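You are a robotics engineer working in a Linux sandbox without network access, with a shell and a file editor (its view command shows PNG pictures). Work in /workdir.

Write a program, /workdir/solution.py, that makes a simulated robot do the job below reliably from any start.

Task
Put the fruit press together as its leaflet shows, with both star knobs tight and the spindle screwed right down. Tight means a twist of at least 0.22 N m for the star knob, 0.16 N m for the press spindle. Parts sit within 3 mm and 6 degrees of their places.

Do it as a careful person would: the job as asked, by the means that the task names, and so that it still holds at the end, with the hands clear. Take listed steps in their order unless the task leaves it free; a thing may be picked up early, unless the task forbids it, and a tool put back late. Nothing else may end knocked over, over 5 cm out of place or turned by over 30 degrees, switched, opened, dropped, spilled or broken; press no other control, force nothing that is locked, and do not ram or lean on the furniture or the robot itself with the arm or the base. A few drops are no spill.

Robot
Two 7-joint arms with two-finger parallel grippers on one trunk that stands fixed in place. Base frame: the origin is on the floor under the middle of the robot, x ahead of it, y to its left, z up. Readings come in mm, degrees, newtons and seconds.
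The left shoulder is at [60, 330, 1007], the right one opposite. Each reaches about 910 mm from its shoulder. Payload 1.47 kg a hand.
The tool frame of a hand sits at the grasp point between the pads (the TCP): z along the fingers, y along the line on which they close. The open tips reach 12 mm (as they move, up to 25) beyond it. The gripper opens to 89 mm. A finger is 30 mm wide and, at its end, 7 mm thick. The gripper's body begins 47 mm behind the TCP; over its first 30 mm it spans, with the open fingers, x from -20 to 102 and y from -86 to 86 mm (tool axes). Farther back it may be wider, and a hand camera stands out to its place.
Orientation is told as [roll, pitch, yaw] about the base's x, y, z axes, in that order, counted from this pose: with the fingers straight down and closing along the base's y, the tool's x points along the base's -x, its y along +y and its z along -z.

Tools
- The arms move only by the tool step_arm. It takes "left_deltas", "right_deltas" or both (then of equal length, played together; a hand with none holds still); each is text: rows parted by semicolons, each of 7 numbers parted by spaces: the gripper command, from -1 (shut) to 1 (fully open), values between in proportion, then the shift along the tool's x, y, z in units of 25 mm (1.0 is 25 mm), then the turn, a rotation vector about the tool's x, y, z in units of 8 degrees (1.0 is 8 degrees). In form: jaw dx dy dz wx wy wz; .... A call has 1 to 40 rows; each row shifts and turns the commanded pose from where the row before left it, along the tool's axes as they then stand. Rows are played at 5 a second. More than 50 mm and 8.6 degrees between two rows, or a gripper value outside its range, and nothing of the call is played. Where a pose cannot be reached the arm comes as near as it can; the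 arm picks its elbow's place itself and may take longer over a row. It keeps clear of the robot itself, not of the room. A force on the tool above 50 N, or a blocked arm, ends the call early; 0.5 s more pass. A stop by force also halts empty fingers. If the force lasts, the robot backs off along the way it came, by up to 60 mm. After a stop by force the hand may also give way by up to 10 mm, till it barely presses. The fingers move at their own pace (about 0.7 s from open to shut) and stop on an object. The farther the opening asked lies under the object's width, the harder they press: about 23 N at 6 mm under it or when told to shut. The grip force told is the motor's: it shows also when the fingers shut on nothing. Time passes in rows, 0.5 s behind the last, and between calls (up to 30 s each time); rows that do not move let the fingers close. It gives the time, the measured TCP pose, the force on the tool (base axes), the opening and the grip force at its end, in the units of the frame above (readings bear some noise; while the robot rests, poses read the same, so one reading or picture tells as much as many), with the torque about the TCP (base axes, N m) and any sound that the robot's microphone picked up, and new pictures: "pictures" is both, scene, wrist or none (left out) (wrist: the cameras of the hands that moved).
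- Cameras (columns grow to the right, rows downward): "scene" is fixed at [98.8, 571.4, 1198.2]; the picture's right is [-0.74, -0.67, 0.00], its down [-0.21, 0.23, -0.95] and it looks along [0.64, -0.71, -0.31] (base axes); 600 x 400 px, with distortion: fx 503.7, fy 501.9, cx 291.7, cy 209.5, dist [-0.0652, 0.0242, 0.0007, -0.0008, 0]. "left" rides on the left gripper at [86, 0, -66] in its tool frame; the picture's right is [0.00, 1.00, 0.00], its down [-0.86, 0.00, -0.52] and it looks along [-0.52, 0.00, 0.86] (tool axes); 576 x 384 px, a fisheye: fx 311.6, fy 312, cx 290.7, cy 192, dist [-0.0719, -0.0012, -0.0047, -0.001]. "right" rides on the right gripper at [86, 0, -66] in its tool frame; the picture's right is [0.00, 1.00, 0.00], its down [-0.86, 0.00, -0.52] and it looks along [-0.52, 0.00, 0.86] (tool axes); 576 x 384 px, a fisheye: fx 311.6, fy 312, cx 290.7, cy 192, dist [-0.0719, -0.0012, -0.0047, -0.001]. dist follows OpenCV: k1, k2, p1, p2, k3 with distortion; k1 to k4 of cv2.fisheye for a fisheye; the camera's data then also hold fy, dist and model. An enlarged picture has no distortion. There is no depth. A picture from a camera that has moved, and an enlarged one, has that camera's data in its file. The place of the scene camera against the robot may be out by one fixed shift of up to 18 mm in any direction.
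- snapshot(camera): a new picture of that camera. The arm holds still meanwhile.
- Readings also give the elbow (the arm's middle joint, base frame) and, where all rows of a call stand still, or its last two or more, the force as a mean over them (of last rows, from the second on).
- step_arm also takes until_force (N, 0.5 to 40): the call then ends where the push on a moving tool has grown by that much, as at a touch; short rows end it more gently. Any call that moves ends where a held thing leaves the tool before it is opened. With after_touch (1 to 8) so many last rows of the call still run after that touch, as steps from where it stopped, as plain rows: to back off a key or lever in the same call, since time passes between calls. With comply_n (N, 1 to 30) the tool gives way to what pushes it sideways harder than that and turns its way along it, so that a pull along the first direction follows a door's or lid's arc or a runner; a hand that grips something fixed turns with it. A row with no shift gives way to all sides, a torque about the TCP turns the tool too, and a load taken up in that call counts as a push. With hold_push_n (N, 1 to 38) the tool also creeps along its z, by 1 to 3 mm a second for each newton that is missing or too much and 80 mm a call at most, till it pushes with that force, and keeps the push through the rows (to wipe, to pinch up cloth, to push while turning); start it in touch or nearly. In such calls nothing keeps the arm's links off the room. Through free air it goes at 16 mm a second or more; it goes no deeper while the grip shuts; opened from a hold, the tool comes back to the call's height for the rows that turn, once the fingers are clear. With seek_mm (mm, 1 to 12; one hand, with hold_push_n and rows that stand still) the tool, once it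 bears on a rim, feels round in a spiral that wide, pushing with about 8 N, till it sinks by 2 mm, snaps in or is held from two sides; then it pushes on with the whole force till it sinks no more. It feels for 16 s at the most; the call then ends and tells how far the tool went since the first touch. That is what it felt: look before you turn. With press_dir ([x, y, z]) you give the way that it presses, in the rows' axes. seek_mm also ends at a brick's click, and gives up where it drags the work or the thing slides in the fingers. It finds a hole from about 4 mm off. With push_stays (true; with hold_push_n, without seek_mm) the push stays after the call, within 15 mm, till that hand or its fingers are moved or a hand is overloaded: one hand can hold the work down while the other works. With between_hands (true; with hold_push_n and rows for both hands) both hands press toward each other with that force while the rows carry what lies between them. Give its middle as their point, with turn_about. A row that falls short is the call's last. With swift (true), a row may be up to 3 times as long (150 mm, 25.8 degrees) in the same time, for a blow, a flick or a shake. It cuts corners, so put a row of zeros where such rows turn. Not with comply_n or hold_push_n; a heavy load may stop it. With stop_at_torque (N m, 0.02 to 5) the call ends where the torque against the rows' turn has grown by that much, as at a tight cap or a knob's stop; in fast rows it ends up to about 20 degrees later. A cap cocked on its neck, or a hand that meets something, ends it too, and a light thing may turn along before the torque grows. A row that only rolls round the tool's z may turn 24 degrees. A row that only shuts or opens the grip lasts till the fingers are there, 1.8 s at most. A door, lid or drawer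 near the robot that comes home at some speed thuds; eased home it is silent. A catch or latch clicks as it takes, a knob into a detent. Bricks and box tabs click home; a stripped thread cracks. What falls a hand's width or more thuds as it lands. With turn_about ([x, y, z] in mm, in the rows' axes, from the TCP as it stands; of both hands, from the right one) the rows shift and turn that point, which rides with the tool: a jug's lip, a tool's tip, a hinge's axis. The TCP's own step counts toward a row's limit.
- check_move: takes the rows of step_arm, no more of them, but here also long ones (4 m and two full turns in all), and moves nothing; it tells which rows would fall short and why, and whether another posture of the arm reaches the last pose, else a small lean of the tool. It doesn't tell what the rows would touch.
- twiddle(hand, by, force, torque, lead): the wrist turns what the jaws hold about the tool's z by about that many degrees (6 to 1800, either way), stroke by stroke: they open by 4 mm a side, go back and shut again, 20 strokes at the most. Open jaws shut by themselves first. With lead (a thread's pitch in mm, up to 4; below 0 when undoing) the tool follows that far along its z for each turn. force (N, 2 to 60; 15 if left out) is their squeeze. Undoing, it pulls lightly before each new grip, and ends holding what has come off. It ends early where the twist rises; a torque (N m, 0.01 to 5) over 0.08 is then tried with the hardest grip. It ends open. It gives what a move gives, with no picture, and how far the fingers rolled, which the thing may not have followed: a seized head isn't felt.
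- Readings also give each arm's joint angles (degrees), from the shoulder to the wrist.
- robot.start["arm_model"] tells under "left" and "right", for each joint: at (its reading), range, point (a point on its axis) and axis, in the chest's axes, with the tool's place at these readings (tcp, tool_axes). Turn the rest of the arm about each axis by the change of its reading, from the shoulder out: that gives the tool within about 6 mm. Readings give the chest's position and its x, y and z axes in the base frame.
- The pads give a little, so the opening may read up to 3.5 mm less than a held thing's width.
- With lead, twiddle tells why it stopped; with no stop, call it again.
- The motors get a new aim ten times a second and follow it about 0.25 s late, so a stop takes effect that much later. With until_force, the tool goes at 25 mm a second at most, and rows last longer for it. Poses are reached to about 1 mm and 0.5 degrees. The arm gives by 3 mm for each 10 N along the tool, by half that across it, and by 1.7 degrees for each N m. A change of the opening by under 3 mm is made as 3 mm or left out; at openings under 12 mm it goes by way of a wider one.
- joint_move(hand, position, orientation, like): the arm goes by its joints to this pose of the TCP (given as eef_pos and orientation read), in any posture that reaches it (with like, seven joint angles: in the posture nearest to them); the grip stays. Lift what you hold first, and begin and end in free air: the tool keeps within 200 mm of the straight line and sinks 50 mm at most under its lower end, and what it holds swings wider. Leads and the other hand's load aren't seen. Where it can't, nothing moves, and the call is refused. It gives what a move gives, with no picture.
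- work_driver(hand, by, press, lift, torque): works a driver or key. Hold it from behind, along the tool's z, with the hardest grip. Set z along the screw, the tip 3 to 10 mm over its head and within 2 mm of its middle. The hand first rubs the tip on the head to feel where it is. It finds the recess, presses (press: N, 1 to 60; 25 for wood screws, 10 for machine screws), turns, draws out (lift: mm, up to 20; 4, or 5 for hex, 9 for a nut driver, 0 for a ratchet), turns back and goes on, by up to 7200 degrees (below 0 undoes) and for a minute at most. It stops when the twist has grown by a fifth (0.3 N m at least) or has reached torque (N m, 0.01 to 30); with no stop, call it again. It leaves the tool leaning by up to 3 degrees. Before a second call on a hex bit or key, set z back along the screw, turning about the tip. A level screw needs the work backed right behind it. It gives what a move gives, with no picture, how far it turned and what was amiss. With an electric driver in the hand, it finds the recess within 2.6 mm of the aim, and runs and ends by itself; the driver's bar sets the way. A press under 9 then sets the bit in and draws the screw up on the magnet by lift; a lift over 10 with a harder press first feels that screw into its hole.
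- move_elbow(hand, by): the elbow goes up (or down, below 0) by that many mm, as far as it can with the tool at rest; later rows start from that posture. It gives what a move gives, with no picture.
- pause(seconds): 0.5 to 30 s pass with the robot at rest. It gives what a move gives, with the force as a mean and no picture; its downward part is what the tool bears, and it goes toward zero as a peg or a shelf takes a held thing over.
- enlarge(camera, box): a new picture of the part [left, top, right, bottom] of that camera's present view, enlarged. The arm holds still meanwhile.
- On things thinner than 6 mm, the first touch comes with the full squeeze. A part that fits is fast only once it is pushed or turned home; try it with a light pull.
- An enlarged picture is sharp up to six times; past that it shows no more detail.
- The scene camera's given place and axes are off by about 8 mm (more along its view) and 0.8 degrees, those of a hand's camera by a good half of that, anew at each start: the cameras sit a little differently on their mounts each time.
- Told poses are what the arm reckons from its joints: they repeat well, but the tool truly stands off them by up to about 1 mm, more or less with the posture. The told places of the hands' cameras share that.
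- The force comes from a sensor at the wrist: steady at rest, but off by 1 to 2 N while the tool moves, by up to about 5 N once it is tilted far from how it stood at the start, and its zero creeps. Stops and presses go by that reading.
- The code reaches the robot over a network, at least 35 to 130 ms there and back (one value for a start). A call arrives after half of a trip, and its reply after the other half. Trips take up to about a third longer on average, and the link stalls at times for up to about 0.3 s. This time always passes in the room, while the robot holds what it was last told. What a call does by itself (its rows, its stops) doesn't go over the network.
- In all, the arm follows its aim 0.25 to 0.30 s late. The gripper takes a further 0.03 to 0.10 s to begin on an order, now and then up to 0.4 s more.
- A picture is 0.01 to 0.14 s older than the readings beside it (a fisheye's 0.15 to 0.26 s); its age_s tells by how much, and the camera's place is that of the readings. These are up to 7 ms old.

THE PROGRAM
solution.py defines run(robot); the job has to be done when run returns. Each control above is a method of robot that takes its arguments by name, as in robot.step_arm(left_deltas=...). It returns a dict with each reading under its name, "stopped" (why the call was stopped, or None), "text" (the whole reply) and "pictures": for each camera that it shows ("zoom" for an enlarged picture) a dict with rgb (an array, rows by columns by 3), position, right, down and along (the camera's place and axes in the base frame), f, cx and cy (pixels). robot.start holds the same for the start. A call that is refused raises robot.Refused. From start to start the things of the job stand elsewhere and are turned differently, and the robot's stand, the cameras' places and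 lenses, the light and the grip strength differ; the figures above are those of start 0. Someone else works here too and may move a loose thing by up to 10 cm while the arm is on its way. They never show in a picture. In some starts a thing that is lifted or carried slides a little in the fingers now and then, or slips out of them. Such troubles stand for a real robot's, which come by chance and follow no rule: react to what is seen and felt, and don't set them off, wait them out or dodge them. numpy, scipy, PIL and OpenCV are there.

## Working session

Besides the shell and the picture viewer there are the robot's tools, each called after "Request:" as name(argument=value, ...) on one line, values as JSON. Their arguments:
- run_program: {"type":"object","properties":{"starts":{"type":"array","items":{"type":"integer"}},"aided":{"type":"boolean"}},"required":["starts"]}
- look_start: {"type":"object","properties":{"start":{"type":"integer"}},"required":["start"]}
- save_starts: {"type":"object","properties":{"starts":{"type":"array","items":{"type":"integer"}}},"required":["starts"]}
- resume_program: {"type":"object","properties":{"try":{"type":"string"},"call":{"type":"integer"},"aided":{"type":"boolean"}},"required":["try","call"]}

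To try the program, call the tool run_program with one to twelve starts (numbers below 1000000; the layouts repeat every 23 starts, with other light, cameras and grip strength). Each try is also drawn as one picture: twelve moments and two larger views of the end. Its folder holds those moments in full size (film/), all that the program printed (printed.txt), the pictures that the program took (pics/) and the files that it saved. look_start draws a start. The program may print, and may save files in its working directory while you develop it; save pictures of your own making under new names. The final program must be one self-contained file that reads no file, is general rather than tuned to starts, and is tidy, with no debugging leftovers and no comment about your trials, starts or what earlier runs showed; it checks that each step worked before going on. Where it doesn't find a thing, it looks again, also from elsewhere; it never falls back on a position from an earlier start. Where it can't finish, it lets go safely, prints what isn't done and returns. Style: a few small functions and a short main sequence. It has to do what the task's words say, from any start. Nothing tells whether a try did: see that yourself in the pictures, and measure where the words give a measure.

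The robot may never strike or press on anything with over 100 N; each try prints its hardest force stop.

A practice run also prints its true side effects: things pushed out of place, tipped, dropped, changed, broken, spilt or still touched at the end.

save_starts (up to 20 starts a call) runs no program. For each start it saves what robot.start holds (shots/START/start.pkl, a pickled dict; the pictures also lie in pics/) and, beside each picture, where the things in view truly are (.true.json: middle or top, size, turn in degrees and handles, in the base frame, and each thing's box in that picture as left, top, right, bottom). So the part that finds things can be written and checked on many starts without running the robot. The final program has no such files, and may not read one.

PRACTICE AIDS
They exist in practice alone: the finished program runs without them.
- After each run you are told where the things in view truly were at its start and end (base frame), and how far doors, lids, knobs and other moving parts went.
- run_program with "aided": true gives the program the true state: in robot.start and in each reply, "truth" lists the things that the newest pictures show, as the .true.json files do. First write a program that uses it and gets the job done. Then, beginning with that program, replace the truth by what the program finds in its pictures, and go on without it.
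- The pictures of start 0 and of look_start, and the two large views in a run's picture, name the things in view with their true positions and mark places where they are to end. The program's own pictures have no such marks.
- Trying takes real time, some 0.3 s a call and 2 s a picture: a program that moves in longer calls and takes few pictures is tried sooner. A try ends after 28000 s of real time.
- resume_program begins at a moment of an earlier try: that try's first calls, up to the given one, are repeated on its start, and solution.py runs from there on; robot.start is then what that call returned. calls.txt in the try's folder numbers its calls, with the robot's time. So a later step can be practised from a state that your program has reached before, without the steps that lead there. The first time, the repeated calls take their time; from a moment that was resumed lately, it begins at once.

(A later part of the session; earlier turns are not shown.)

```bash
cd /workdir; cat src/2_arm.py src/3_vision.py
```

```text
# ---------------------------------------------------------------- driving an arm

CAMERA = shift(86, 0, -66) @ turn("y", -31.2) @ turn("z", 90)
DOWNWARD = turn("y", 180)


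def line(start, end, stride=40, swing=8.4):
    """Poses in even steps from start (left out) to end."""
    step = step_between(start, end)
    count = int(max(norm(step[:3]) / stride, norm(step[3:]) / swing)) + 1
    return [start @ nudge(step * (i + 1) / count) for i in range(count)]


def arc(pose, axis, start, end, swing):
    """The pose turned about the upright line through axis, in even steps from the angle start (left out) to end."""
    return [swung(pose, axis, angle) for angle in np.linspace(start, end, int(abs(end - start) / swing) + 2)[1:]]


class Arm:
    """One arm: its readings, its camera, the opening asked of its fingers and what it holds."""

    def __init__(self, robot, side):
        self.robot, self.side = robot, side
        self.shoulder = np.add(robot.start["chest position"], robot.start["arm_model"][side]["point"][0])
        self.lens = robot.start["pictures"][side]
        self.mount = np.eye(4)
        self.load = self.grip = None
        self.read(robot.start)
        self.opening, self.aim = self.width, self.pose

    def read(self, reply):
        self.pose = shift(*reply[self.side + "_eef_pos"])
        self.pose[:3, :3] = Rotation.from_euler("xyz", reply[self.side + "_orientation"], degrees=True).as_matrix()
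        self.pose = self.pose @ DOWNWARD
        self.width = reply[self.side + "_width"]
        self.force = np.array(reply[self.side + "_wrist_force"])
        self.torque = np.array(reply[self.side + "_wrist_torque"])
        if self.load:
            self.load.pose = self.pose @ inv(self.grip)

    def wrist(self, tools):
        """Where the middle of the wrist lies from the shoulder at these tool poses, and the way from it to the hand."""
        back = tools[..., :3, 3] - 246.8 * tools[..., :3, 2] - self.shoulder
        outward = square_to(tools[..., :3, 2], back)
        return back - 76 * outward, outward

    def strain(self, tools, slack=0):
        """How awkward these tool poses are: stretched, cramped, with the wrist straight or rolled. Infinite beyond reach."""
        wrist, outward = self.wrist(tools)
        length = norm(wrist, axis=-1, keepdims=True)
        along, fingers = wrist / length, tools[..., :3, 2]
        droop = 12.8 + np.degrees(np.arccos(np.clip((34716 + length ** 2) / (702.4 * length), -1, 1)))
        forearm = along * cos(droop) - square_to(along, UP) * cos(90 - droop)
        under = angle_between(square_to(forearm, fingers), square_to(forearm, -UP)) < 125
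        bend, roll = angle_between(forearm, fingers) * np.where(under, 1, -1), angle_between(outward, tools[..., :3, 0])
        spare = 648.8 - length[..., 0]
        strain = (np.maximum(45 - spare, 0) + np.maximum(spare - 260, 0) / 3 + np.maximum(30 - bend, 0)) / 15 + (roll / 90) ** 2
        return np.where((spare > 6 - slack) & (roll < 160 + slack) & (fingers[..., 2] < 0.1), strain, np.inf)

    def play(self, poses, strained=False, **options):
        """Passes through the poses; returns why the arm stopped, or None.

        The steps count from the measured pose or, where the arm may be strained against something, from its last aim.
        """
        jaw = np.clip(self.opening / 44.45 - 1, -1, 1)
        for first in range(0, len(poses), 36):
            start = self.aim if strained else self.pose
            lead_in = [] if options.get("swift") else line(start, poses[first], 48, 8.5)[:-1]
            batch = [start, *lead_in, *poses[first:first + 36]]
            rows = [np.r_[jaw, step_between(a, b) / (25, 25, 25, 8, 8, 8)] for a, b in zip(batch, batch[1:])]
            text = ";".join(" ".join(f"{value:.5f}" for value in row) for row in rows)
            reply = self.robot.step_arm(**{self.side + "_deltas": text}, **options)
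            self.read(reply)
            self.aim = self.pose if reply["stopped"] else batch[-1]
            if reply["stopped"]:
                return reply["stopped"]
        return None

    def check_at(self, goal):
        if norm(self.pose[:3, 3] - goal[:3, 3]) > 8:
            raise Trouble(f"the {self.side} arm fell short")

    def travel(self, poses, **options):
        """Moves through free air."""
        stopped = self.play(poses + poses[-1:], **options)
        if stopped:
            raise Trouble(f"the {self.side} arm was stopped: {stopped}")
        self.check_at(poses[-1])

    def feel(self, goals, force, stride=8):
        """Goes through the goals until the push has grown by force; true if it touched."""
        if self.play([pose for a, b in zip([self.pose] + goals, goals) for pose in line(a, b, stride)], until_force=force):
            return True
        self.check_at(goals[-1])
        return False

    def set_opening(self, opening):
        self.opening = opening
        self.play([self.aim], strained=True)

    def twist(self, axis):
        """The torque on the resting hand about the upright line through axis, in N m."""
        self.read(self.robot.pause(seconds=0.6))
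        return (self.torque + np.cross(self.pose[:3, 3] - axis, self.force) / 1000)[2]

    def swing_to(self, goal):
        """Goes to goal by the joints, into a posture with the elbow up and the wrist untwisted."""
        angles = Rotation.from_matrix((goal @ inv(DOWNWARD))[:3, :3]).as_euler("xyz", degrees=True)
        self.read(self.robot.joint_move(hand=self.side, position=goal[:3, 3].tolist(), orientation=angles.tolist(),
                                        like=[0, 0, 0, 110, 0, 60, 0]))

    def picture(self, point, radius):
        """An enlarged picture of all within radius of point."""
        x, y, z = moved(inv(self.pose @ CAMERA @ self.mount), point)
        angle = np.arctan2(np.hypot(x, y), z)
        scale = self.lens["f"] * angle * (1 + self.lens["dist"][0] * angle ** 2) / max(np.hypot(x, y), 1e-6)
        size = np.array(self.lens["rgb"].shape[1::-1])
        half = np.clip(self.lens["f"] * np.arctan(max(radius, 64) / norm((x, y, z))), 48, size[1] / 2)
        centre = np.clip((self.lens["cx"] + scale * x, self.lens["cy"] + scale * y), half, size - half)
        reply = self.robot.enlarge(camera=self.side, box=[int(v) for v in (*centre - half, *centre + half)])
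        return View(reply["pictures"]["zoom"], self)


# ---------------------------------------------------------------- measuring in pictures

# The middle and spread of brightness, red over green and green over blue, as logarithms relative to the table.
COLOURS = {"table": ((-0.05, 0, 0), (0.35, 0.05, 0.08)), "red": ((-0.9, 0.8, -0.1), (0.6, 0.3, 0.15)),
           "wood": ((-0.65, 0.24, 0.16), (0.45, 0.08, 0.13)), "pale wood": ((-0.25, 0.18, 0.22), (0.4, 0.09, 0.11)),
           "brass": ((-0.3, 0.19, 0.7), (0.5, 0.15, 0.3)), "steel": ((0.1, -0.05, -0.15), (0.6, 0.07, 0.08)),
           "black": ((-1.9, -0.05, -0.1), (0.9, 0.15, 0.17)), "slate": ((-0.95, 0.04, -0.04), (0.35, 0.07, 0.09)),
           "paper": ((0.35, -0.02, -0.13), (0.3, 0.07, 0.1))}


class View:
    """An enlarged picture from a hand's camera."""

    def __init__(self, picture, arm):
        self.arm, self.rgb = arm, picture["rgb"]
        self.f, self.centre = picture["f"], np.array([picture["cx"], picture["cy"]])
        self.hand = Thing(hand_shape(round(arm.width)), arm.pose)
        lab = cv2.cvtColor(cv2.GaussianBlur(self.rgb.astype(np.float32) / 255, (0, 0), 0.9), cv2.COLOR_RGB2Lab)
        self.slopes = [cv2.Sobel(lab, -1, *axis, scale=1 / 8) for axis in ((1, 0), (0, 1))]

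    @property
    def camera(self):
        return self.hand.pose @ CAMERA @ self.arm.mount

    def project(self, points):
        local = moved(inv(self.camera), points)
        return self.centre + self.f * local[..., :2] / np.maximum(local[..., 2:], 5)

    def sample(self, image, points):
        """The image's values where the points (rows by columns) show; zero outside."""
        return cv2.remap(image, self.project(points).astype(np.float32), None, cv2.INTER_LINEAR)

    def uncovered(self, things):
        """One where neither the hand nor any of the things covers the picture, else zero."""
        mask = np.ones(self.rgb.shape[:2], np.float32)
        for thing in [self.hand, *things]:
            for solid in thing.shape.solids:
                outline = cv2.convexHull(self.project(moved(thing.pose, solid.corners)).astype(np.int32))
                cv2.polylines(cv2.fillConvexPoly(mask, outline, 0), [outline], True, 0, 13 if thing is self.hand else 3)
        return mask

    @cached_property
    def colours(self):
        """For each named colour, how much each pixel is like it."""
        logs = np.log(cv2.GaussianBlur(self.rgb.astype(np.float32), (0, 0), 0.8) + 4)
        level = raster(self.camera[2, 3] - 450)[::4, ::4]
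        pixels = self.sample(logs, level)[self.sample(self.uncovered([]), level) > 0.99]
        pixels = pixels[np.argsort(pixels.sum(axis=1))]
        logs -= np.median(pixels[int(0.45 * len(pixels)):int(0.7 * len(pixels))], axis=0)
        tones = np.dstack([logs.mean(axis=2), logs[..., 0] - logs[..., 1], logs[..., 1] - logs[..., 2]])
        return {name: np.exp(-0.5 * (((tones - middle) / spread) ** 2).sum(axis=2)).astype(np.float32)
                for name, (middle, spread) in COLOURS.items()}

    def hidden(self, points, things):
        """Which points are out of the picture or behind one of the things."""
        pixels, eye = self.project(points), self.camera[:3, 3]
        hidden = (pixels.min(axis=1) < 4) | (pixels.max(axis=1) > len(self.rgb) - 5)
        rays = (points - eye) / norm(points - eye, axis=1, keepdims=True)
        for thing in things:
            near = ~hidden & (norm(np.cross(rays, thing.middle - eye), axis=1) < thing.shape.radius)
            if near.any():
                hidden[near] = thing.hides(points[near], eye)
        return hidden

    def outline(self, thing, others, count=260):
        """Points on the thing's visible outline, their outward normals in the picture, and the visible share."""
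        edges = []
        for solid in thing.shape.solids:
            if solid.seen:
                corners = moved(thing.pose, solid.corners)
                loop = corners[cv2.convexHull(self.project(corners).astype(np.float32), returnPoints=False)[:, 0]]
                edges.append(np.stack([loop, np.roll(loop, -1, axis=0)], axis=1))
        edges = np.vstack(edges)
        along = np.diff(self.project(edges), axis=1)[:, 0]
        length = np.minimum(norm(along, axis=1), 2 * len(self.rgb))
        ends = np.cumsum(length)
        marks = np.arange(1, ends[-1], max(2.5, ends[-1] / 5 / count))
        which = np.searchsorted(ends, marks)
        points = edges[which, 1] + ((ends[which] - marks) / length[which])[:, None] * (edges[which, 0] - edges[which, 1])
        normals = along[which, ::-1] * (1, -1) / norm(along[which], axis=1, keepdims=True)
        own = np.flatnonzero(~thing.hides(points, self.camera[:3, 3]))
        keep = own[~self.hidden(points[own], others if thing.shape is TIPS else [self.hand, *others])]
        share = len(keep) / max(len(own), 1)
        keep = keep[::len(keep) // count + 1]
        return points[keep], normals[keep], share

    def edge_strength(self, points, normals, offsets):
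        """How sharply the colour changes across the outline (0 to 1), at these offsets along its normals."""
        at = (self.project(points)[:, None] + offsets[:, None] * normals[:, None]).astype(np.float32)
        dx, dy = (cv2.remap(slope, at, None, cv2.INTER_CUBIC) for slope in self.slopes)
        nx, ny = normals[:, 0, None, None], normals[:, 1, None, None]
        change = np.maximum(norm(dx * nx + dy * ny, axis=2) - norm(dx * ny - dy * nx, axis=2), 0)
        return change / (change + 1.5)

    def rates(self, points, normals, frame):
        """How far each outline point moves along its normal for a unit step along and about the frame's axes."""
        pixels = self.project(points)
        steps = (frame @ nudge(step) @ inv(frame) for step in 0.1 * np.eye(6))
        return np.column_stack([10 * ((self.project(moved(step, points)) - pixels) * normals).sum(axis=1) for step in steps])


def best_grid_step(strength_at, rates, spans):
    """The step within the spans that lays an outline on the most edges; the grid's spacing, also in pixels."""
    pixels = spans * np.sqrt((rates ** 2).mean(axis=0))
    blur = 1.0
    while np.prod(2 * (pixels / blur).round() + 1) > 7000:
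        blur *= 1.15
    counts = (pixels / blur).round().astype(int)
    steps = np.array(list(itertools.product(*(np.linspace(-s, s, 2 * n + 1) if n else [0] for s, n in zip(spans, counts)))))
    offsets = (steps @ rates.T).round().astype(int)
    reach = np.abs(offsets).max() + 1
    strength = strength_at(np.arange(-reach, reach + 1.0)).astype(np.float32)
    strength = cv2.dilate(strength, np.ones((1, 2 * int(blur / 1.6) + 1)))
    strength = cv2.GaussianBlur(strength, (0, 1), 0.5 * blur, sigmaY=0.1)
    score = strength[np.arange(len(rates)), offsets + reach].mean(axis=1)
    score -= 0.01 * ((steps / np.maximum(spans, 1e-9)) ** 2).sum(axis=1)
    return steps[score.argmax()], spans / np.maximum(counts, 1), blur


def nearest_edges(strength_at, reach):
    """For each outline point the offset of the likeliest edge within reach, and that edge's strength."""
    offsets = np.arange(-reach - 0.25, reach + 0.5, 0.25)
    strength = strength_at(offsets)
    inner = strength[:, 1:-1]
    peaks = inner * (inner >= strength[:, :-2]) * (inner > strength[:, 2:])
    best = (peaks * np.exp(-0.7 * (offsets[1:-1] / reach) ** 2)).argmax(axis=1)
    return offsets[1:-1][best], peaks[np.arange(len(peaks)), best]


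Match = namedtuple("Match", "pose score share weight")


def fit(views, thing, spans, others=(), frame=None):
    """Lays the thing's outline on the pictures' edges, by steps within spans along and about the frame's axes.

    The score tells how much of the visible outline lies on edges, the share how much of the outline is visible,
    and the weight (a matrix) how well each step is known.
    """
    frame = shift(*thing.middle) if frame is None else frame
    others = [other for other in others if other is not thing]
    spans, total, trial = np.array(spans, float), np.zeros(6), Thing(thing.shape, thing.pose)
    free, search, blur = spans > 0, spans, np.inf
    for reach in (None, None, None, 3.0, 2.0, 2.0):
        if reach is None and blur < 1.6:
            continue
        outlines = [(view, *view.outline(trial, others)) for view in views]
        share = max(outline[3] for outline in outlines)
        outlines = [outline[:3] for outline in outlines if len(outline[1]) >= 12]
        if not outlines:
            return Match(thing.pose, 0.0, 0.0, None)
        rates = np.vstack([view.rates(points, normals, frame @ nudge(total)) for view, points, normals in outlines])

        def strength_at(offsets):
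            return np.vstack([view.edge_strength(points, normals, offsets) for view, points, normals in outlines])

        if reach is None:
            step, spacing, blur = best_grid_step(strength_at, rates, search)
            total, search = total + step, np.minimum(1.5 * spacing, spans)
        else:
            offsets, strength = nearest_edges(strength_at, reach)
            step, prior = np.zeros(free.sum()), 4 / spans[free] ** 2
            trust = 20 * len(outlines) / len(rates) / (0.15 + 0.05 * (rates[:, :3] ** 2).sum(axis=1).mean())
            for _ in range(5):
                misses = offsets - rates[:, free] @ step
                weighted = trust * rates[:, free].T * strength ** 2 / (1 + (misses / 0.9) ** 2)
                weight = weighted @ rates[:, free] + np.diag(prior)
                step = np.linalg.solve(weight, weighted @ offsets - prior * total[free])
            total[free] += step
        trial.pose = frame @ nudge(total) @ inv(frame) @ thing.pose
    return Match(trial.pose, float(np.mean(np.minimum(strength / 0.55, 1) * (np.abs(misses) < 1.4))), share, weight)


# ---------------------------------------------------------------- telling things by their colours

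CELL = 2.5


def raster(z):
    """The table top's area at the level z, as rows by columns of points."""
    x, y = np.meshgrid(np.arange(440, 1030, CELL), np.arange(-740, 580, CELL), indexing="ij")
    return np.dstack([x, y, np.full_like(x, z)])


class Overview:
    """Some wide pictures, laid over one another at any level, with the known things left out."""

    def __init__(self, views, table, things):
        self.masks, self.table, self.maps = {view: view.uncovered(things) for view in views}, table, {}

    def colour_map(self, colour, height):
        if (colour, height) not in self.maps:
            level = raster(self.table + height)
            like, seen, _ = sum(view.sample(np.dstack([view.colours[colour] * mask, mask, mask]), level)
                                for view, mask in self.masks.items()).transpose(2, 0, 1)
            self.maps[colour, height] = np.pad((like + 0.03) / (seen + 0.2), 100)
        return self.maps[colour, height]

    def scores(self, shape, pose):
        """How well the shape's marks agree with the pictures, for this pose shifted to each cell."""
        rows, columns = raster(0).shape[:2]
        product = 1
        for colour, points in shape.marks:
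            cells = (moved(pose, points) / (CELL, CELL, 3)).round().astype(int) + (100, 100, 0)
            product = product * sum(self.colour_map(colour, 3 * k)[i:i + rows, j:j + columns] for i, j, k in cells) / len(cells)
        return product ** (1 / len(shape.marks))

    def candidates(self, shape, rest, count, around=None):
        """The likeliest poses and their scores, for a shape that rests as given and may be turned any way."""
        period = shape.period if tilt_of(rest) < 1 else 360
        turns = [turn("z", a) @ rest for a in np.arange(0, period, np.clip(600 / shape.radius, 3, 15))]
        scores = np.array([self.scores(shape, pose) for pose in turns])
        best, level, found = scores.max(axis=0), raster(self.table), []
        if around is not None:
            best[norm(level[..., :2] - around[:2], axis=2) > 170] = 0
        for _ in range(count):
            i, j = np.unravel_index(best.argmax(), best.shape)
            found.append((shift(*level[i, j]) @ turns[scores[:, i, j].argmax()], best[i, j]))
            best[norm(level - level[i, j], axis=2) < 20] = 0
        return found
```

```bash
cd /workdir; cat src/4_plan.py src/5_find.py
```

```text
# ---------------------------------------------------------------- planning clear of things

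# A goal is a pose on a host, reached straight down from hover above it, the last part (entry) in a fit. The thing may
# be let go at one of the gaps above it; swing is the clockwise turn that starts its thread there.
Goal = namedtuple("Goal", "host pose hover entry gaps swing", defaults=(0, (0,), 0))
Stance = namedtuple("Stance", "cost pose thing")
Plan = namedtuple("Plan", "cost arm grip take put")
HOVER = 55
PADS = np.r_[np.tile((0, 0.5, 2, 3, 4), 2), np.full(6, 4), 58, 68, 60, 60, 60]


def box_gaps(boxes, points):
    """The distance from each box to the nearest of the points."""
    outside = np.maximum(np.maximum(boxes[:, :1] - points, points - boxes[:, 1:]), 0)
    return np.sqrt((outside ** 2).sum(axis=2).min(axis=1))


class Bench:
    """The two arms, and what is known of the table and the things on it."""

    def __init__(self, robot):
        self.arms = [Arm(robot, side) for side in ("right", "left")]
        self.table, self.things, self.active = 740.0, [], None

    def all(self, shape, fitted=False):
        return [thing for thing in self.things if thing.shape is shape and thing.fitted == fitted]

    def gap(self, pose, boxes, pads, skip, horizon=17):
        """The least distance, up to horizon, from the padded boxes at this pose to the table and the things."""
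        pads, inverse = np.broadcast_to(pads, len(boxes)), inv(pose)
        lowest = moved(pose, boxes.mean(axis=1))[:, 2] - (boxes[:, 1] - boxes[:, 0]) / 2 @ np.abs(pose[2, :3])
        least = min(horizon, (lowest - pads).min() - self.table)
        for thing in self.things:
            near = box_gaps(boxes, moved(inverse, [thing.middle])) - pads < thing.shape.radius + least
            if thing is not skip and least > 0 and near.any():
                points, reach = moved(inverse @ thing.pose, thing.shape.points), (pads[near] + least)[:, None]
                points = points[((points > (boxes[near, 0] - reach).min(axis=0))
                                 & (points < (boxes[near, 1] + reach).max(axis=0))).all(axis=1)]
                if len(points):
                    least = min(least, (box_gaps(boxes[near], points) - pads[near]).min())
        return least

    def clearance(self, arm, tool, opening, skip=None):
        """How far the hand, the wrist and the forearm keep from everything."""
        wrist = arm.wrist(tool)[0]
        links = moved(inv(tool), arm.shoulder + wrist * (1 - np.array([[0], [80], [160], [240]]) / norm(wrist)))
        balls = np.vstack([(0, 0, -246), links])[:, None].repeat(2, axis=1)
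        return self.gap(tool, np.vstack([hand_boxes(round(opening)), balls]), PADS, skip)

    def is_clear(self, arm, poses, opening, load, grip, slack):
        return (np.isfinite(arm.strain(np.array(poses[1:]), slack)).all()
                and all(self.clearance(arm, pose, opening, load) > 9 - slack
                        and (not load or self.gap(pose @ inv(grip), load.shape.boxes, 0, load) > 9 - slack)
                        for pose in poses[::-3] + poses[-2::-3] + poses[-3::-3]))

    def route(self, arm, start, end, opening, load=None, grip=None, slack=0):
        """The corners of a short clear way that rises straight from start and sinks straight to end, or None."""
        def column(pose):
            rise = (raised(pose, height) for height in (0, 20, 45, 70, 95, 125, 160, 200, 250))
            return [next(rise), *itertools.takewhile(lambda above: np.isfinite(arm.strain(above, slack)), rise)]

        def length(a, b):
            step = step_between(a, b)
            return max(norm(step[:3]), 5 * norm(step[3:])) + 40 * (norm(step) > 1)

        first, last = column(start), column(end)
        fronts = [shift(min(600 - pose[0, 3], -50)) @ pose for pose in (start, end)]
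        between = (fronts[0][:3, 3] + fronts[1][:3, 3]) / 2
        fronts.append(shift(*between) @ pointing(bearing(between - arm.shoulder), 25))
        corners = first + [raised(pose, self.table + z - pose[2, 3]) for pose in fronts for z in (200, 270, 330)] + last
        left = [length(corner, end) for corner in corners]
        queue, reached = [(length(start, pose) + left[i], [i]) for i, pose in enumerate(first)], set()
        while queue:
            queue.sort(reverse=True)
            total, way = queue.pop()
            a, b = corners[way[-2:][0]], corners[way[-1]]
            if way[-1] not in reached and self.is_clear(arm, [a] + line(a, b, 14, 6), opening, load, grip, slack):
                if way[-1] >= len(corners) - len(last):
                    return [start, *(corners[i] for i in way), end]
                reached.add(way[-1])
                queue += [(total - left[way[-1]] + length(b, corners[i]) + left[i], way + [i])
                          for i in range(len(first), len(corners)) if i not in reached]
        return None

    def move(self, arm, end, opening=None):
        """Takes the arm and its load to the tool pose end, once the other arm is out of the way."""
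        if self.active not in (None, arm):
            self.park(self.active)
        self.active = arm
        arm.opening = arm.opening if opening is None else opening
        trip = arm, arm.pose, end, max(arm.width, arm.opening), arm.load, arm.grip
        way = self.route(*trip, slack=-7) or self.route(*trip, slack=1) or self.route(*trip, slack=5)
        if not way:
            raise Trouble(f"no clear way for the {arm.side} arm")
        poses = []
        for a, b in zip(way, way[1:]):
            if norm(step_between(a, b)) > 1:
                poses += line(a, b) + [b]
        arm.travel(poses[:-1] or [end])

    def parking(self, arm):
        return shift(620, np.sign(arm.shoulder[1]) * 540, self.table + 340) @ pointing(0, 25)

    def park(self, arm):
        self.move(arm, self.parking(arm))
        self.active = None

    def stances(self, arm, grip, options, hover, swing=0):
        """Those of the (cost, pose of the thing, thing) options that the arm reaches with this grip, easiest first."""
        poses = np.array([option.pose for option in options])
        tools = [poses @ grip.pose, shift(z=hover) @ poses @ grip.pose, poses @ turn("z", -swing) @ grip.pose]
        costs = arm.strain(np.array(tools)).max(axis=0) + [option.cost for option in options]
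        return [options[i]._replace(cost=costs[i]) for i in np.argsort(costs) if np.isfinite(costs[i])]

    def best_clear(self, arm, grip, stances, swing=0):
        """The best of the stances in which the hand has room, both open and shut; tight ones cost more."""
        best = Stance(np.inf, None, None)
        for stance in stances:
            if stance.cost >= best.cost:
                break
            room = 15
            for angle in np.arange(0, swing + 1, 20):
                tool = stance.pose @ turn("z", -angle) @ grip.pose
                for opening in (grip.opening, grip.width):
                    room = min(room, self.clearance(arm, tool, opening, stance.thing)) if room > 1.5 else room
            if room > 1.5 and stance.cost + 4 / room < best.cost:
                best = stance._replace(cost=stance.cost + 4 / room)
        return best

    def plan(self, things, goal):
        """The easiest way to take one of the things and to put it down at the goal with the same grip, or None."""
        shape, options, plans = things[0].shape, [], []
        takes = [Stance(0, thing.pose @ spin, thing) for thing in things for spin in shape.spins]
        puts = [Stance(gap / 4, raised(goal.pose, gap) @ spin, things[0] if len(things) == 1 else None)
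                for gap in goal.gaps for spin in (HOOP if goal.swing else shape).spins]
        for arm, grip in itertools.product(self.arms, GRIPS[shape]):
            ends = self.stances(arm, grip, takes, HOVER), self.stances(arm, grip, puts, goal.hover, goal.swing)
            if all(ends):
                cost = grip.cost + (arm is not self.active)
                options.append((cost + ends[0][0].cost + ends[1][0].cost, cost, arm, grip, *ends))
        for bound, cost, arm, grip, takes, puts in sorted(options, key=lambda option: option[0]):
            if plans and bound > plans[-1].cost:
                break
            put = self.best_clear(arm, grip, puts, goal.swing)
            take = self.best_clear(arm, grip, takes) if put.pose is not None else put
            cost += take.cost + put.cost
            if cost < (plans[-1].cost if plans else np.inf) and self.route(
                    arm, raised(take.pose @ grip.pose, HOVER), raised(put.pose @ grip.pose, goal.hover),
                    grip.width, take.thing, grip.pose):
                plans.append(Plan(cost, arm, grip, take, put))
        return plans[-1] if plans else None


# ---------------------------------------------------------------- finding the things

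UPRIGHT = np.eye(4)
# The ways in which a thing may rest on the table, where upright is not the only one.
RESTS = {SPINDLE: [shift(z=4), shift(z=14) @ turn("y", 90) @ turn("z", 90) @ shift(z=-67)]}


def look_down(bench, arm, x, y):
    """A wide picture from high over this place."""
    tool = shift(x, y, bench.table + 340) @ pointing(0, 31)
    while not np.isfinite(arm.strain(shift(15) @ tool)):
        tool = shift(*0.03 * (arm.shoulder + (450, 0, 0) - tool[:3, 3]) * (1, 1, 0)) @ tool
    bench.move(arm, tool, 0)
    return arm.picture(moved(arm.pose @ CAMERA, (0, 0, 400)), 1000)


def survey(bench, offset=0):
    """Looks over the whole table."""
    return [look_down(bench, arm, x + offset, np.sign(arm.shoulder[1]) * (y - offset))
            for arm in bench.arms for x, y in ((700, 550), (570, 400), (700, 240), (570, 90))]


def yaw_span(thing, degrees):
    """How far to search a thing's turn about the upright; not at all for a round one."""
    return degrees if thing.shape.period > 15 or tilt_of(thing.pose) > 45 else 0


def find(bench, views, shape, around=None):
    """The best match for the shape that is none of the known things, or None."""
    overview, reach = Overview(views, bench.table, bench.things), 4 + shape.radius / 20
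    best, least = None, 0.22
    for rest in RESTS.get(shape, [UPRIGHT]):
        for pose, likeness in overview.candidates(shape, rest, 4, around):
            if likeness > least:
                thing = Thing(shape, pose)
                match = fit(views, thing, (reach, reach, 0, 0, 0, yaw_span(thing, 36 if shape is KNOB else 9)), bench.things)
                quality = likeness * match.score * min(2 * match.share, 1)
                if match.score > 0.45 and quality > least:
                    best, least = Thing(shape, match.pose), quality
    return best


def look_round(bench, arm, thing):
    """Pictures of a thing from four sides."""
    views, heading = [], bearing(thing.middle - arm.shoulder)
    for aside, lean in ((-50, 38), (0, 10), (50, 38), (0, 45)):
        axes = pointing(heading + aside, lean)
        tool = shift(*thing.pose[:3, 3] + 40 * UP - moved(axes @ CAMERA, (0, 0, 340))) @ axes
        while not np.isfinite(arm.strain(turn("z", heading) @ shift(12) @ turn("z", -heading) @ tool)):
            tool = turn("z", heading) @ shift(-8) @ turn("z", -heading) @ tool
        bench.move(arm, tool, 0)
        views.append(arm.picture(thing.pose[:3, 3] + 60 * UP, 200))
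    return views


def calibrate(bench, base, views, spans):
    """Finds from the base and the fingertips how each camera sits on its hand, and where the base truly stands."""
    frame = shift(*base.middle)
    matches = [(view, match) for view in views for match in [fit([view], base, spans, bench.things)] if match.score > 0.45]
    if any(sum(view.arm is arm for view, _ in matches) < 3 for arm in bench.arms):
        raise Trouble("the base is not seen well enough")
    tips = [(view.arm, moved(inv(view.camera) @ match.pose, TIPS.middle)) for view in views for match in
            [fit([view], Thing(TIPS, view.hand.pose), (0, 9, 9, 0, 0, 0), frame=view.hand.pose)] if match.score > 0.55]
    play = np.diag(np.repeat([0.6, 0.06], 3) ** 2)
    scales = [np.linalg.cholesky(inv(inv(match.weight) + play)).T for _, match in matches]

    def unpack(values):
        mounts = dict(zip(bench.arms, map(nudge, values[:12].reshape(2, 6))))
        return mounts, frame @ shift(*values[12:15]) @ turn("z", values[15]) @ inv(frame) @ base.pose

    def misses(values):
        mounts, pose = unpack(values)
        seen = (view.camera @ inv(view.hand.pose @ CAMERA @ mounts[view.arm]) @ pose @ inv(match.pose) for view, match in matches)
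        steps = [scale @ step_between(frame, move @ frame) for scale, move in zip(scales, seen)]
        asides = [np.cross(moved(inv(CAMERA @ mounts[arm]), TIPS.middle), tip / norm(tip)) / 0.4 for arm, tip in tips]
        return np.r_[np.ravel(steps), np.ravel(asides), values[:12] / np.tile(np.repeat([5, 0.5], 3), 2)]

    mounts, base.pose = unpack(least_squares(misses, np.zeros(16), loss="soft_l1", f_scale=2).x)
    for arm in bench.arms:
        arm.mount = mounts[arm]
    bench.table = base.pose[2, 3]


def take_stock(bench, views):
    """Adds those things to the bench that are still unknown and show in the views."""
    for shape, count in ((LEAFLET, 1), (RACK, 1), (HOOP, 1), (PLATE, 1), (BEAM, 1), (SPINDLE, 1), (STAND, 1),
                         (SLEEVE, 2), (KNOB, 2)):
        for _ in range(count - sum(thing.shape is shape for thing in bench.things)):
            thing = find(bench, views, FULL_RACK if shape is RACK else shape)
            if not thing:
                break
            bench.things.append(Thing(shape, thing.pose))
            if shape is RACK:
                bench.things += [Thing(STAVE, thing.pose @ slot) for slot in SLOTS]
            if shape is SPINDLE and tilt_of(thing.pose) < 45 and not bench.all(STAND):
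                under = fit(views, Thing(STAND, raised(thing.pose, -4)), (1, 1, 0, 0, 0, 90), bench.things)
                bench.things.append(Thing(STAND, under.pose))


def get_bearings(bench):
    """Finds the base, calibrates the cameras on it, and finds everything else."""
    for arm in bench.arms:
        arm.swing_to(bench.parking(arm))
    views = survey(bench)
    base = find(bench, views, BASE) or find(bench, survey(bench, 50), BASE)
    if not base:
        raise Trouble("the base is not found")
    base.pose = base.pose @ turn("z", 180 * (base.pose[0, 0] < 0))
    bench.things.append(base)
    close_views = [view for arm in bench.arms[::-1] for view in look_round(bench, arm, base)]
    calibrate(bench, base, close_views, (14, 14, 14, 1.2, 1.2, 1.5))
    take_stock(bench, views)
    calibrate(bench, base, close_views, (3, 3, 3, 0.6, 0.6, 0.6))
```

```bash
cd /workdir; cat src/6_handle.py src/7_main.py
```

```text
# ---------------------------------------------------------------- taking and fitting a part

def way_out(tool, grip):
    """The poses by which the open hand leaves a grip."""
    back = tool @ shift(z=-grip.lead)
    return [back, raised(back, HOVER)]


def let_go(arm, grip):
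    """Opens the fingers and takes the hand clear."""
    arm.load = None
    arm.set_opening(grip.opening)
    back, above = way_out(arm.pose, grip)
    arm.travel(line(arm.pose, back, 10) + line(back, above, 14))


def is_still_there(bench, arm, thing):
    """Corrects where a loose thing lies from a close picture."""
    view = arm.picture(thing.middle, thing.shape.radius + 10)
    match = fit([view], thing, (4, 4, 0, 0, 0, yaw_span(thing, 5)), bench.things)
    if match.score > 0.45:
        thing.pose = match.pose
    return match.score > 0.45


def search(bench, arm, thing):
    """Looks for a thing that is no longer where it was: first around that place, then everywhere."""
    bench.things.remove(thing)
    x, y = np.clip(thing.middle[0], 560, 800), thing.middle[1]
    views = [look_down(bench, arm, x - 40 + dx, y + dy) for dx, dy in ((-50, -90), (50, 0), (-50, 90))]
    found = find(bench, views, thing.shape, thing.middle) or find(bench, survey(bench, 30), thing.shape)
    if found:
        bench.things.append(found)


def take(bench, plan):
    """Takes hold of the planned thing; false if it lay too far off for that plan."""
    arm, grip, thing = plan.arm, plan.grip, plan.take.thing
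    thing.pose = plan.take.pose
    bench.move(arm, way_out(thing.pose @ grip.pose, grip)[-1], grip.opening)
    if not is_still_there(bench, arm, thing):
        search(bench, arm, thing)
        return False
    tool = thing.pose @ grip.pose
    if bench.clearance(arm, tool, grip.opening, thing) < 0.3:
        return False
    back, above = way_out(tool, grip)
    arm.travel(line(arm.pose, above) + line(above, raised(back, 40), 10))
    blocked = arm.feel([back, tool], 6)
    offset = step_between(tool, arm.pose) * (1, 0, 1, 0, 1, 0)
    if not blocked:
        arm.set_opening(0)
    if blocked or abs(arm.width + 1 - grip.width) > 4:
        let_go(arm, grip)
        raise Trouble(f"the {thing.shape.name} was missed")
    arm.load, arm.grip = thing, grip.pose @ nudge(offset)
    arm.travel(line(arm.pose, raised(arm.pose, 25), 8))
    return True


def gauge_load(bench, arm):
    """Measures how the load sits in the fingers, in which it may have slid."""
    view = arm.picture(arm.load.middle, arm.load.shape.radius + 15)
    still, slid = (fit([view], arm.load, spans, bench.things, arm.pose)
                   for spans in ((1.5, 0.8, 1, 1, 1.5, 1), (8, 0.8, 12, 1, 12, 1)))
    match = slid if 0.8 * slid.score > still.score else still
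    if match.score > 0.45:
        arm.load.pose, arm.grip = match.pose, inv(match.pose) @ arm.pose


def sighted(bench, arm, goal):
    """The correction that a picture from here makes to the goal's place."""
    view = arm.picture(goal.pose[:3, 3], 150)
    match = fit([view], goal.host, (2.5, 2.5, 0, 0, 0, 0.6), bench.things)
    return match.pose @ inv(goal.host.pose) if match.score > 0.6 else np.eye(4)


def lower_in(arm, goal, put):
    """Lowers the load to the pose put, feeling for the opening if it lands beside it; true if it went in."""
    def height():
        return arm.load.pose[2, 3] - put[2, 3]

    tool, gap = put @ arm.grip, put[2, 3] - goal.pose[2, 3]
    mouth = goal.entry - gap + 4
    arm.travel(line(arm.pose, raised(tool, height())))
    touched = (arm.feel([raised(tool, mouth + 3)], 6)
               or arm.feel([raised(tool, mouth), raised(tool, -3 if gap < 1 else 0)], 5, stride=3))
    if touched and 3 < height() < mouth:
        arm.play([arm.pose], hold_push_n=6, seek_mm=4, press_dir=(-arm.pose[2, :3]).tolist())
    return height() < 3


def thread_takes(arm, goal, hanging):
    """Turns the load clockwise; true if a light pull then shows that its thread holds."""
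    axis = arm.load.pose[:3, 3]
    arm.play(arc(raised(arm.pose, -0.5), axis, 0, -goal.swing, 6), stop_at_torque=0.25)
    for _ in range(4):
        arm.play([raised(arm.pose, 2)])
        if hanging - arm.force[2] > 3:
            return True
    return False


def set_down(bench, plan, goal):
    """Carries the load to the goal and lets go of it there."""
    arm, thing = plan.arm, plan.arm.load
    for _ in range(3):
        bench.move(arm, raised(plan.put.pose, goal.hover) @ arm.grip)
        gauge_load(bench, arm)
        put, hanging = sighted(bench, arm, goal) @ plan.put.pose, arm.force[2]
        if lower_in(arm, goal, put) and (not goal.swing or thread_takes(arm, goal, hanging)):
            break
        arm.travel(line(arm.pose, raised(arm.pose, put[2, 3] + goal.hover - thing.pose[2, 3]), 10))
    else:
        raise Trouble(f"the {thing.shape.name} does not go in")
    thing.pose = goal.pose @ turn("z", bearing((inv(goal.pose) @ (thing.pose if goal.swing else plan.put.pose))[:, 0]))
    let_go(arm, plan.grip)
    view = arm.picture(thing.middle, thing.shape.radius + 15)
    match = fit([view], thing, (2, 2, 10, 1.5, 1.5, yaw_span(thing, 4)), bench.things)
    thing.fitted = True


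def put_in(bench, shape, goal):
    """Gets a part of this shape into the goal, and returns it."""
    for _ in range(6):
        plan = bench.plan(bench.all(shape), goal) if bench.all(shape) else None
        if not plan:
            raise Trouble(f"no way to bring a {shape.name}")
        if take(bench, plan):
            set_down(bench, plan, goal)
            return plan.take.thing
    raise Trouble(f"the {shape.name} is not in its place")


# ---------------------------------------------------------------- tightening

KNOB_PITCH, KNOB_TWIST = 1.5, 0.32
SPINDLE_PITCH, SPINDLE_TWIST, CRANK_RADIUS = 4, 0.25, 39
# The shut fingers beside the spindle's hub, with their tips below its bar.
CRANKS = [grip_at((0, 0, BAR_HEIGHT), 0, lean, 15 * cos(lean) + 13.5 * np.tan(np.radians(lean)), 17, 0, 0)
          for lean in (15, 20, 25, 30, 35)]


def widest_stroke(bench, knob):
    """The arm, grip and tool pose for the widest stroke that can be made on a knob, and that stroke."""
    options = [Stance(0, knob.pose @ spin, knob) for spin in KNOB.spins]
    for sweep in (144, 108, 72, 36):
        choices = [(stance.cost + grip.cost, arm, grip, stance.pose @ grip.pose)
                   for arm in bench.arms for grip in GRIPS[KNOB][::2]
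                   for stance in [bench.best_clear(arm, grip, bench.stances(arm, grip, options, HOVER, sweep), sweep)]
                   if stance.cost < 8]
        if choices:
            return (*min(choices, key=lambda choice: choice[0])[1:], sweep)
    raise Trouble("a star knob is out of reach")


def tighten_knob(bench, knob):
    """Screws a knob down stroke by stroke until it takes the twist."""
    arm, grip, tool, sweep = widest_stroke(bench, knob)
    axis, seat = knob.pose[:3, 3], bench.table + BEAM_TOP
    bench.move(arm, raised(tool, HOVER), grip.opening)
    arm.feel([tool], 6)
    rest = arm.twist(axis)
    for turned in range(0, 4000, sweep):
        start = raised(tool, max(seat - axis[2], -KNOB_PITCH * (turned + sweep / 2) / 360))
        back = wrapped(heading_of(start) - heading_of(arm.aim) - sweep / 2) + sweep / 2
        arm.travel(arc(start, axis, -back, 0, 22), strained=True, swift=True)
        arm.set_opening(0)
        if arm.play(arc(start, axis, 0, -sweep, 8), strained=True, stop_at_torque=0.2):
            for _ in range(10):
                if arm.twist(axis) - rest > KNOB_TWIST:
                    knob.pose = raised(knob.pose, seat - axis[2])
                    let_go(arm, grip)
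                    return
                arm.play([swung(arm.pose, axis, -2)])
        arm.set_opening(grip.opening)
    let_go(arm, grip)
    raise Trouble("a star knob does not come tight")


def crank_stance(bench, spindle):
    """The arm, and its tool pose on the spindle's axis, that best go round the spindle."""
    drop, choices = bench.table + NUT_TOP - HUB_FOOT - spindle.pose[2, 3], []
    for arm, grip, heading in itertools.product(bench.arms, CRANKS, range(-90, 91, 15)):
        tool = shift(*spindle.pose[:3, 3]) @ turn("z", heading) @ grip.pose
        tools = np.array([shift(x, y, z) @ tool for x, y, _ in circle(CRANK_RADIUS, 0, 8) for z in (drop, HOVER)])
        choices.append((arm.strain(tools).max() + grip.cost, arm, tool, tools[::2]))
    for cost, arm, tool, tools in sorted(choices, key=lambda choice: choice[0]):
        if np.isfinite(cost) and all(bench.clearance(arm, pose, 0, spindle) > 3 for pose in tools):
            return arm, tool
    raise Trouble("the spindle is out of reach")


def tighten_spindle(bench, spindle):
    """Cranks the spindle down by its bar, slowly toward the end, until it takes the twist."""
    arm, tool = crank_stance(bench, spindle)
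    axis, start = spindle.pose[:3, 3], bearing(spindle.pose[:, 0]) + 90
    travel = axis[2] - (bench.table + NUT_TOP - HUB_FOOT)

    def crank(angle):
        drop = min(travel, SPINDLE_PITCH * angle / 360)
        return shift(CRANK_RADIUS * cos(start - angle), CRANK_RADIUS * cos(start - angle - 90), -drop) @ tool

    bench.move(arm, raised(crank(0), HOVER), 0)
    arm.feel([crank(0)], 6)
    rest, turned, full = arm.twist(axis), 0, 360 * travel / SPINDLE_PITCH
    while turned < full + 900:
        stride = 6 if turned < full - 400 else 1.8
        stopped = arm.play([crank(turned + stride * i) for i in range(1, 37)], strained=True, until_force=4)
        aside = arm.aim[:3, 3] - tool[:3, 3]
        turned += wrapped(start - bearing(aside) - turned - 120) + 120
        for _ in range(10 if stopped else 0):
            if arm.twist(axis) - rest > SPINDLE_TWIST:
                arm.travel([crank(turned - 8), crank(turned - 16)] + line(crank(turned - 16), raised(crank(turned - 16), HOVER), 14))
                spindle.pose = raised(spindle.pose, -travel)
                return
            turned += 1
            arm.play([crank(turned)], strained=True)
    raise Trouble("the spindle does not come tight")


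# ---------------------------------------------------------------- the job

def fit_staves(bench, base):
    """The far sockets come first and apart, as they may be reached only with the fingers on a stave's edges."""
    for angle in (0, -60, 60, -30, -90, -120, 30, -150, 90, 120, 150, 180):
        socket = base.pose @ turn("z", angle) @ shift(SOCKET_RADIUS, 0, SOCKET_FLOOR) @ turn("z", 90)
        put_in(bench, STAVE, Goal(base, socket, 112, SOCKET_TOP - SOCKET_FLOOR, (0, 5, 9, 14)))


def fit_hoop(bench, base):
    put_in(bench, HOOP, Goal(base, base.pose @ shift(z=HOOP_FOOT), 40, 14, (0, 5, 9)))


def fit_plate(bench, base):
    put_in(bench, PLATE, Goal(base, base.pose @ shift(z=SOCKET_TOP), 105, 85))


def fit_sleeves(bench, base):
    for y in (-ROD_Y, ROD_Y):
        put_in(bench, SLEEVE, Goal(base, base.pose @ shift(0, y, POST_TOP), 106, ROD_TOP - POST_TOP))


def fit_beam(bench, base):
    put_in(bench, BEAM, Goal(base, base.pose @ shift(z=BEAM_FOOT) @ turn("z", 90), 46, ROD_TOP - BEAM_FOOT))


def fit_knobs(bench, base):
    for y in (ROD_Y, -ROD_Y):
        tighten_knob(bench, put_in(bench, KNOB, Goal(base, base.pose @ shift(0, y, ROD_TOP - 1), 18, swing=60)))


def fit_spindle(bench, base):
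    beam = bench.all(BEAM, fitted=True)[0]
    nut = base.pose @ shift(z=NUT_TOP - PILOT)
    tighten_spindle(bench, put_in(bench, SPINDLE, Goal(beam, nut, PILOT + 16, PILOT, swing=60)))


STEPS = [("staves", fit_staves), ("hoop", fit_hoop), ("pressing plate", fit_plate), ("sleeves", fit_sleeves),
         ("crossbeam", fit_beam), ("star knobs", fit_knobs), ("spindle", fit_spindle)]


def run(robot):
    bench = Bench(robot)
    get_bearings(bench)
    for name, step in STEPS:
        step(bench, bench.all(BASE)[0])
    bench.park(bench.active)
```

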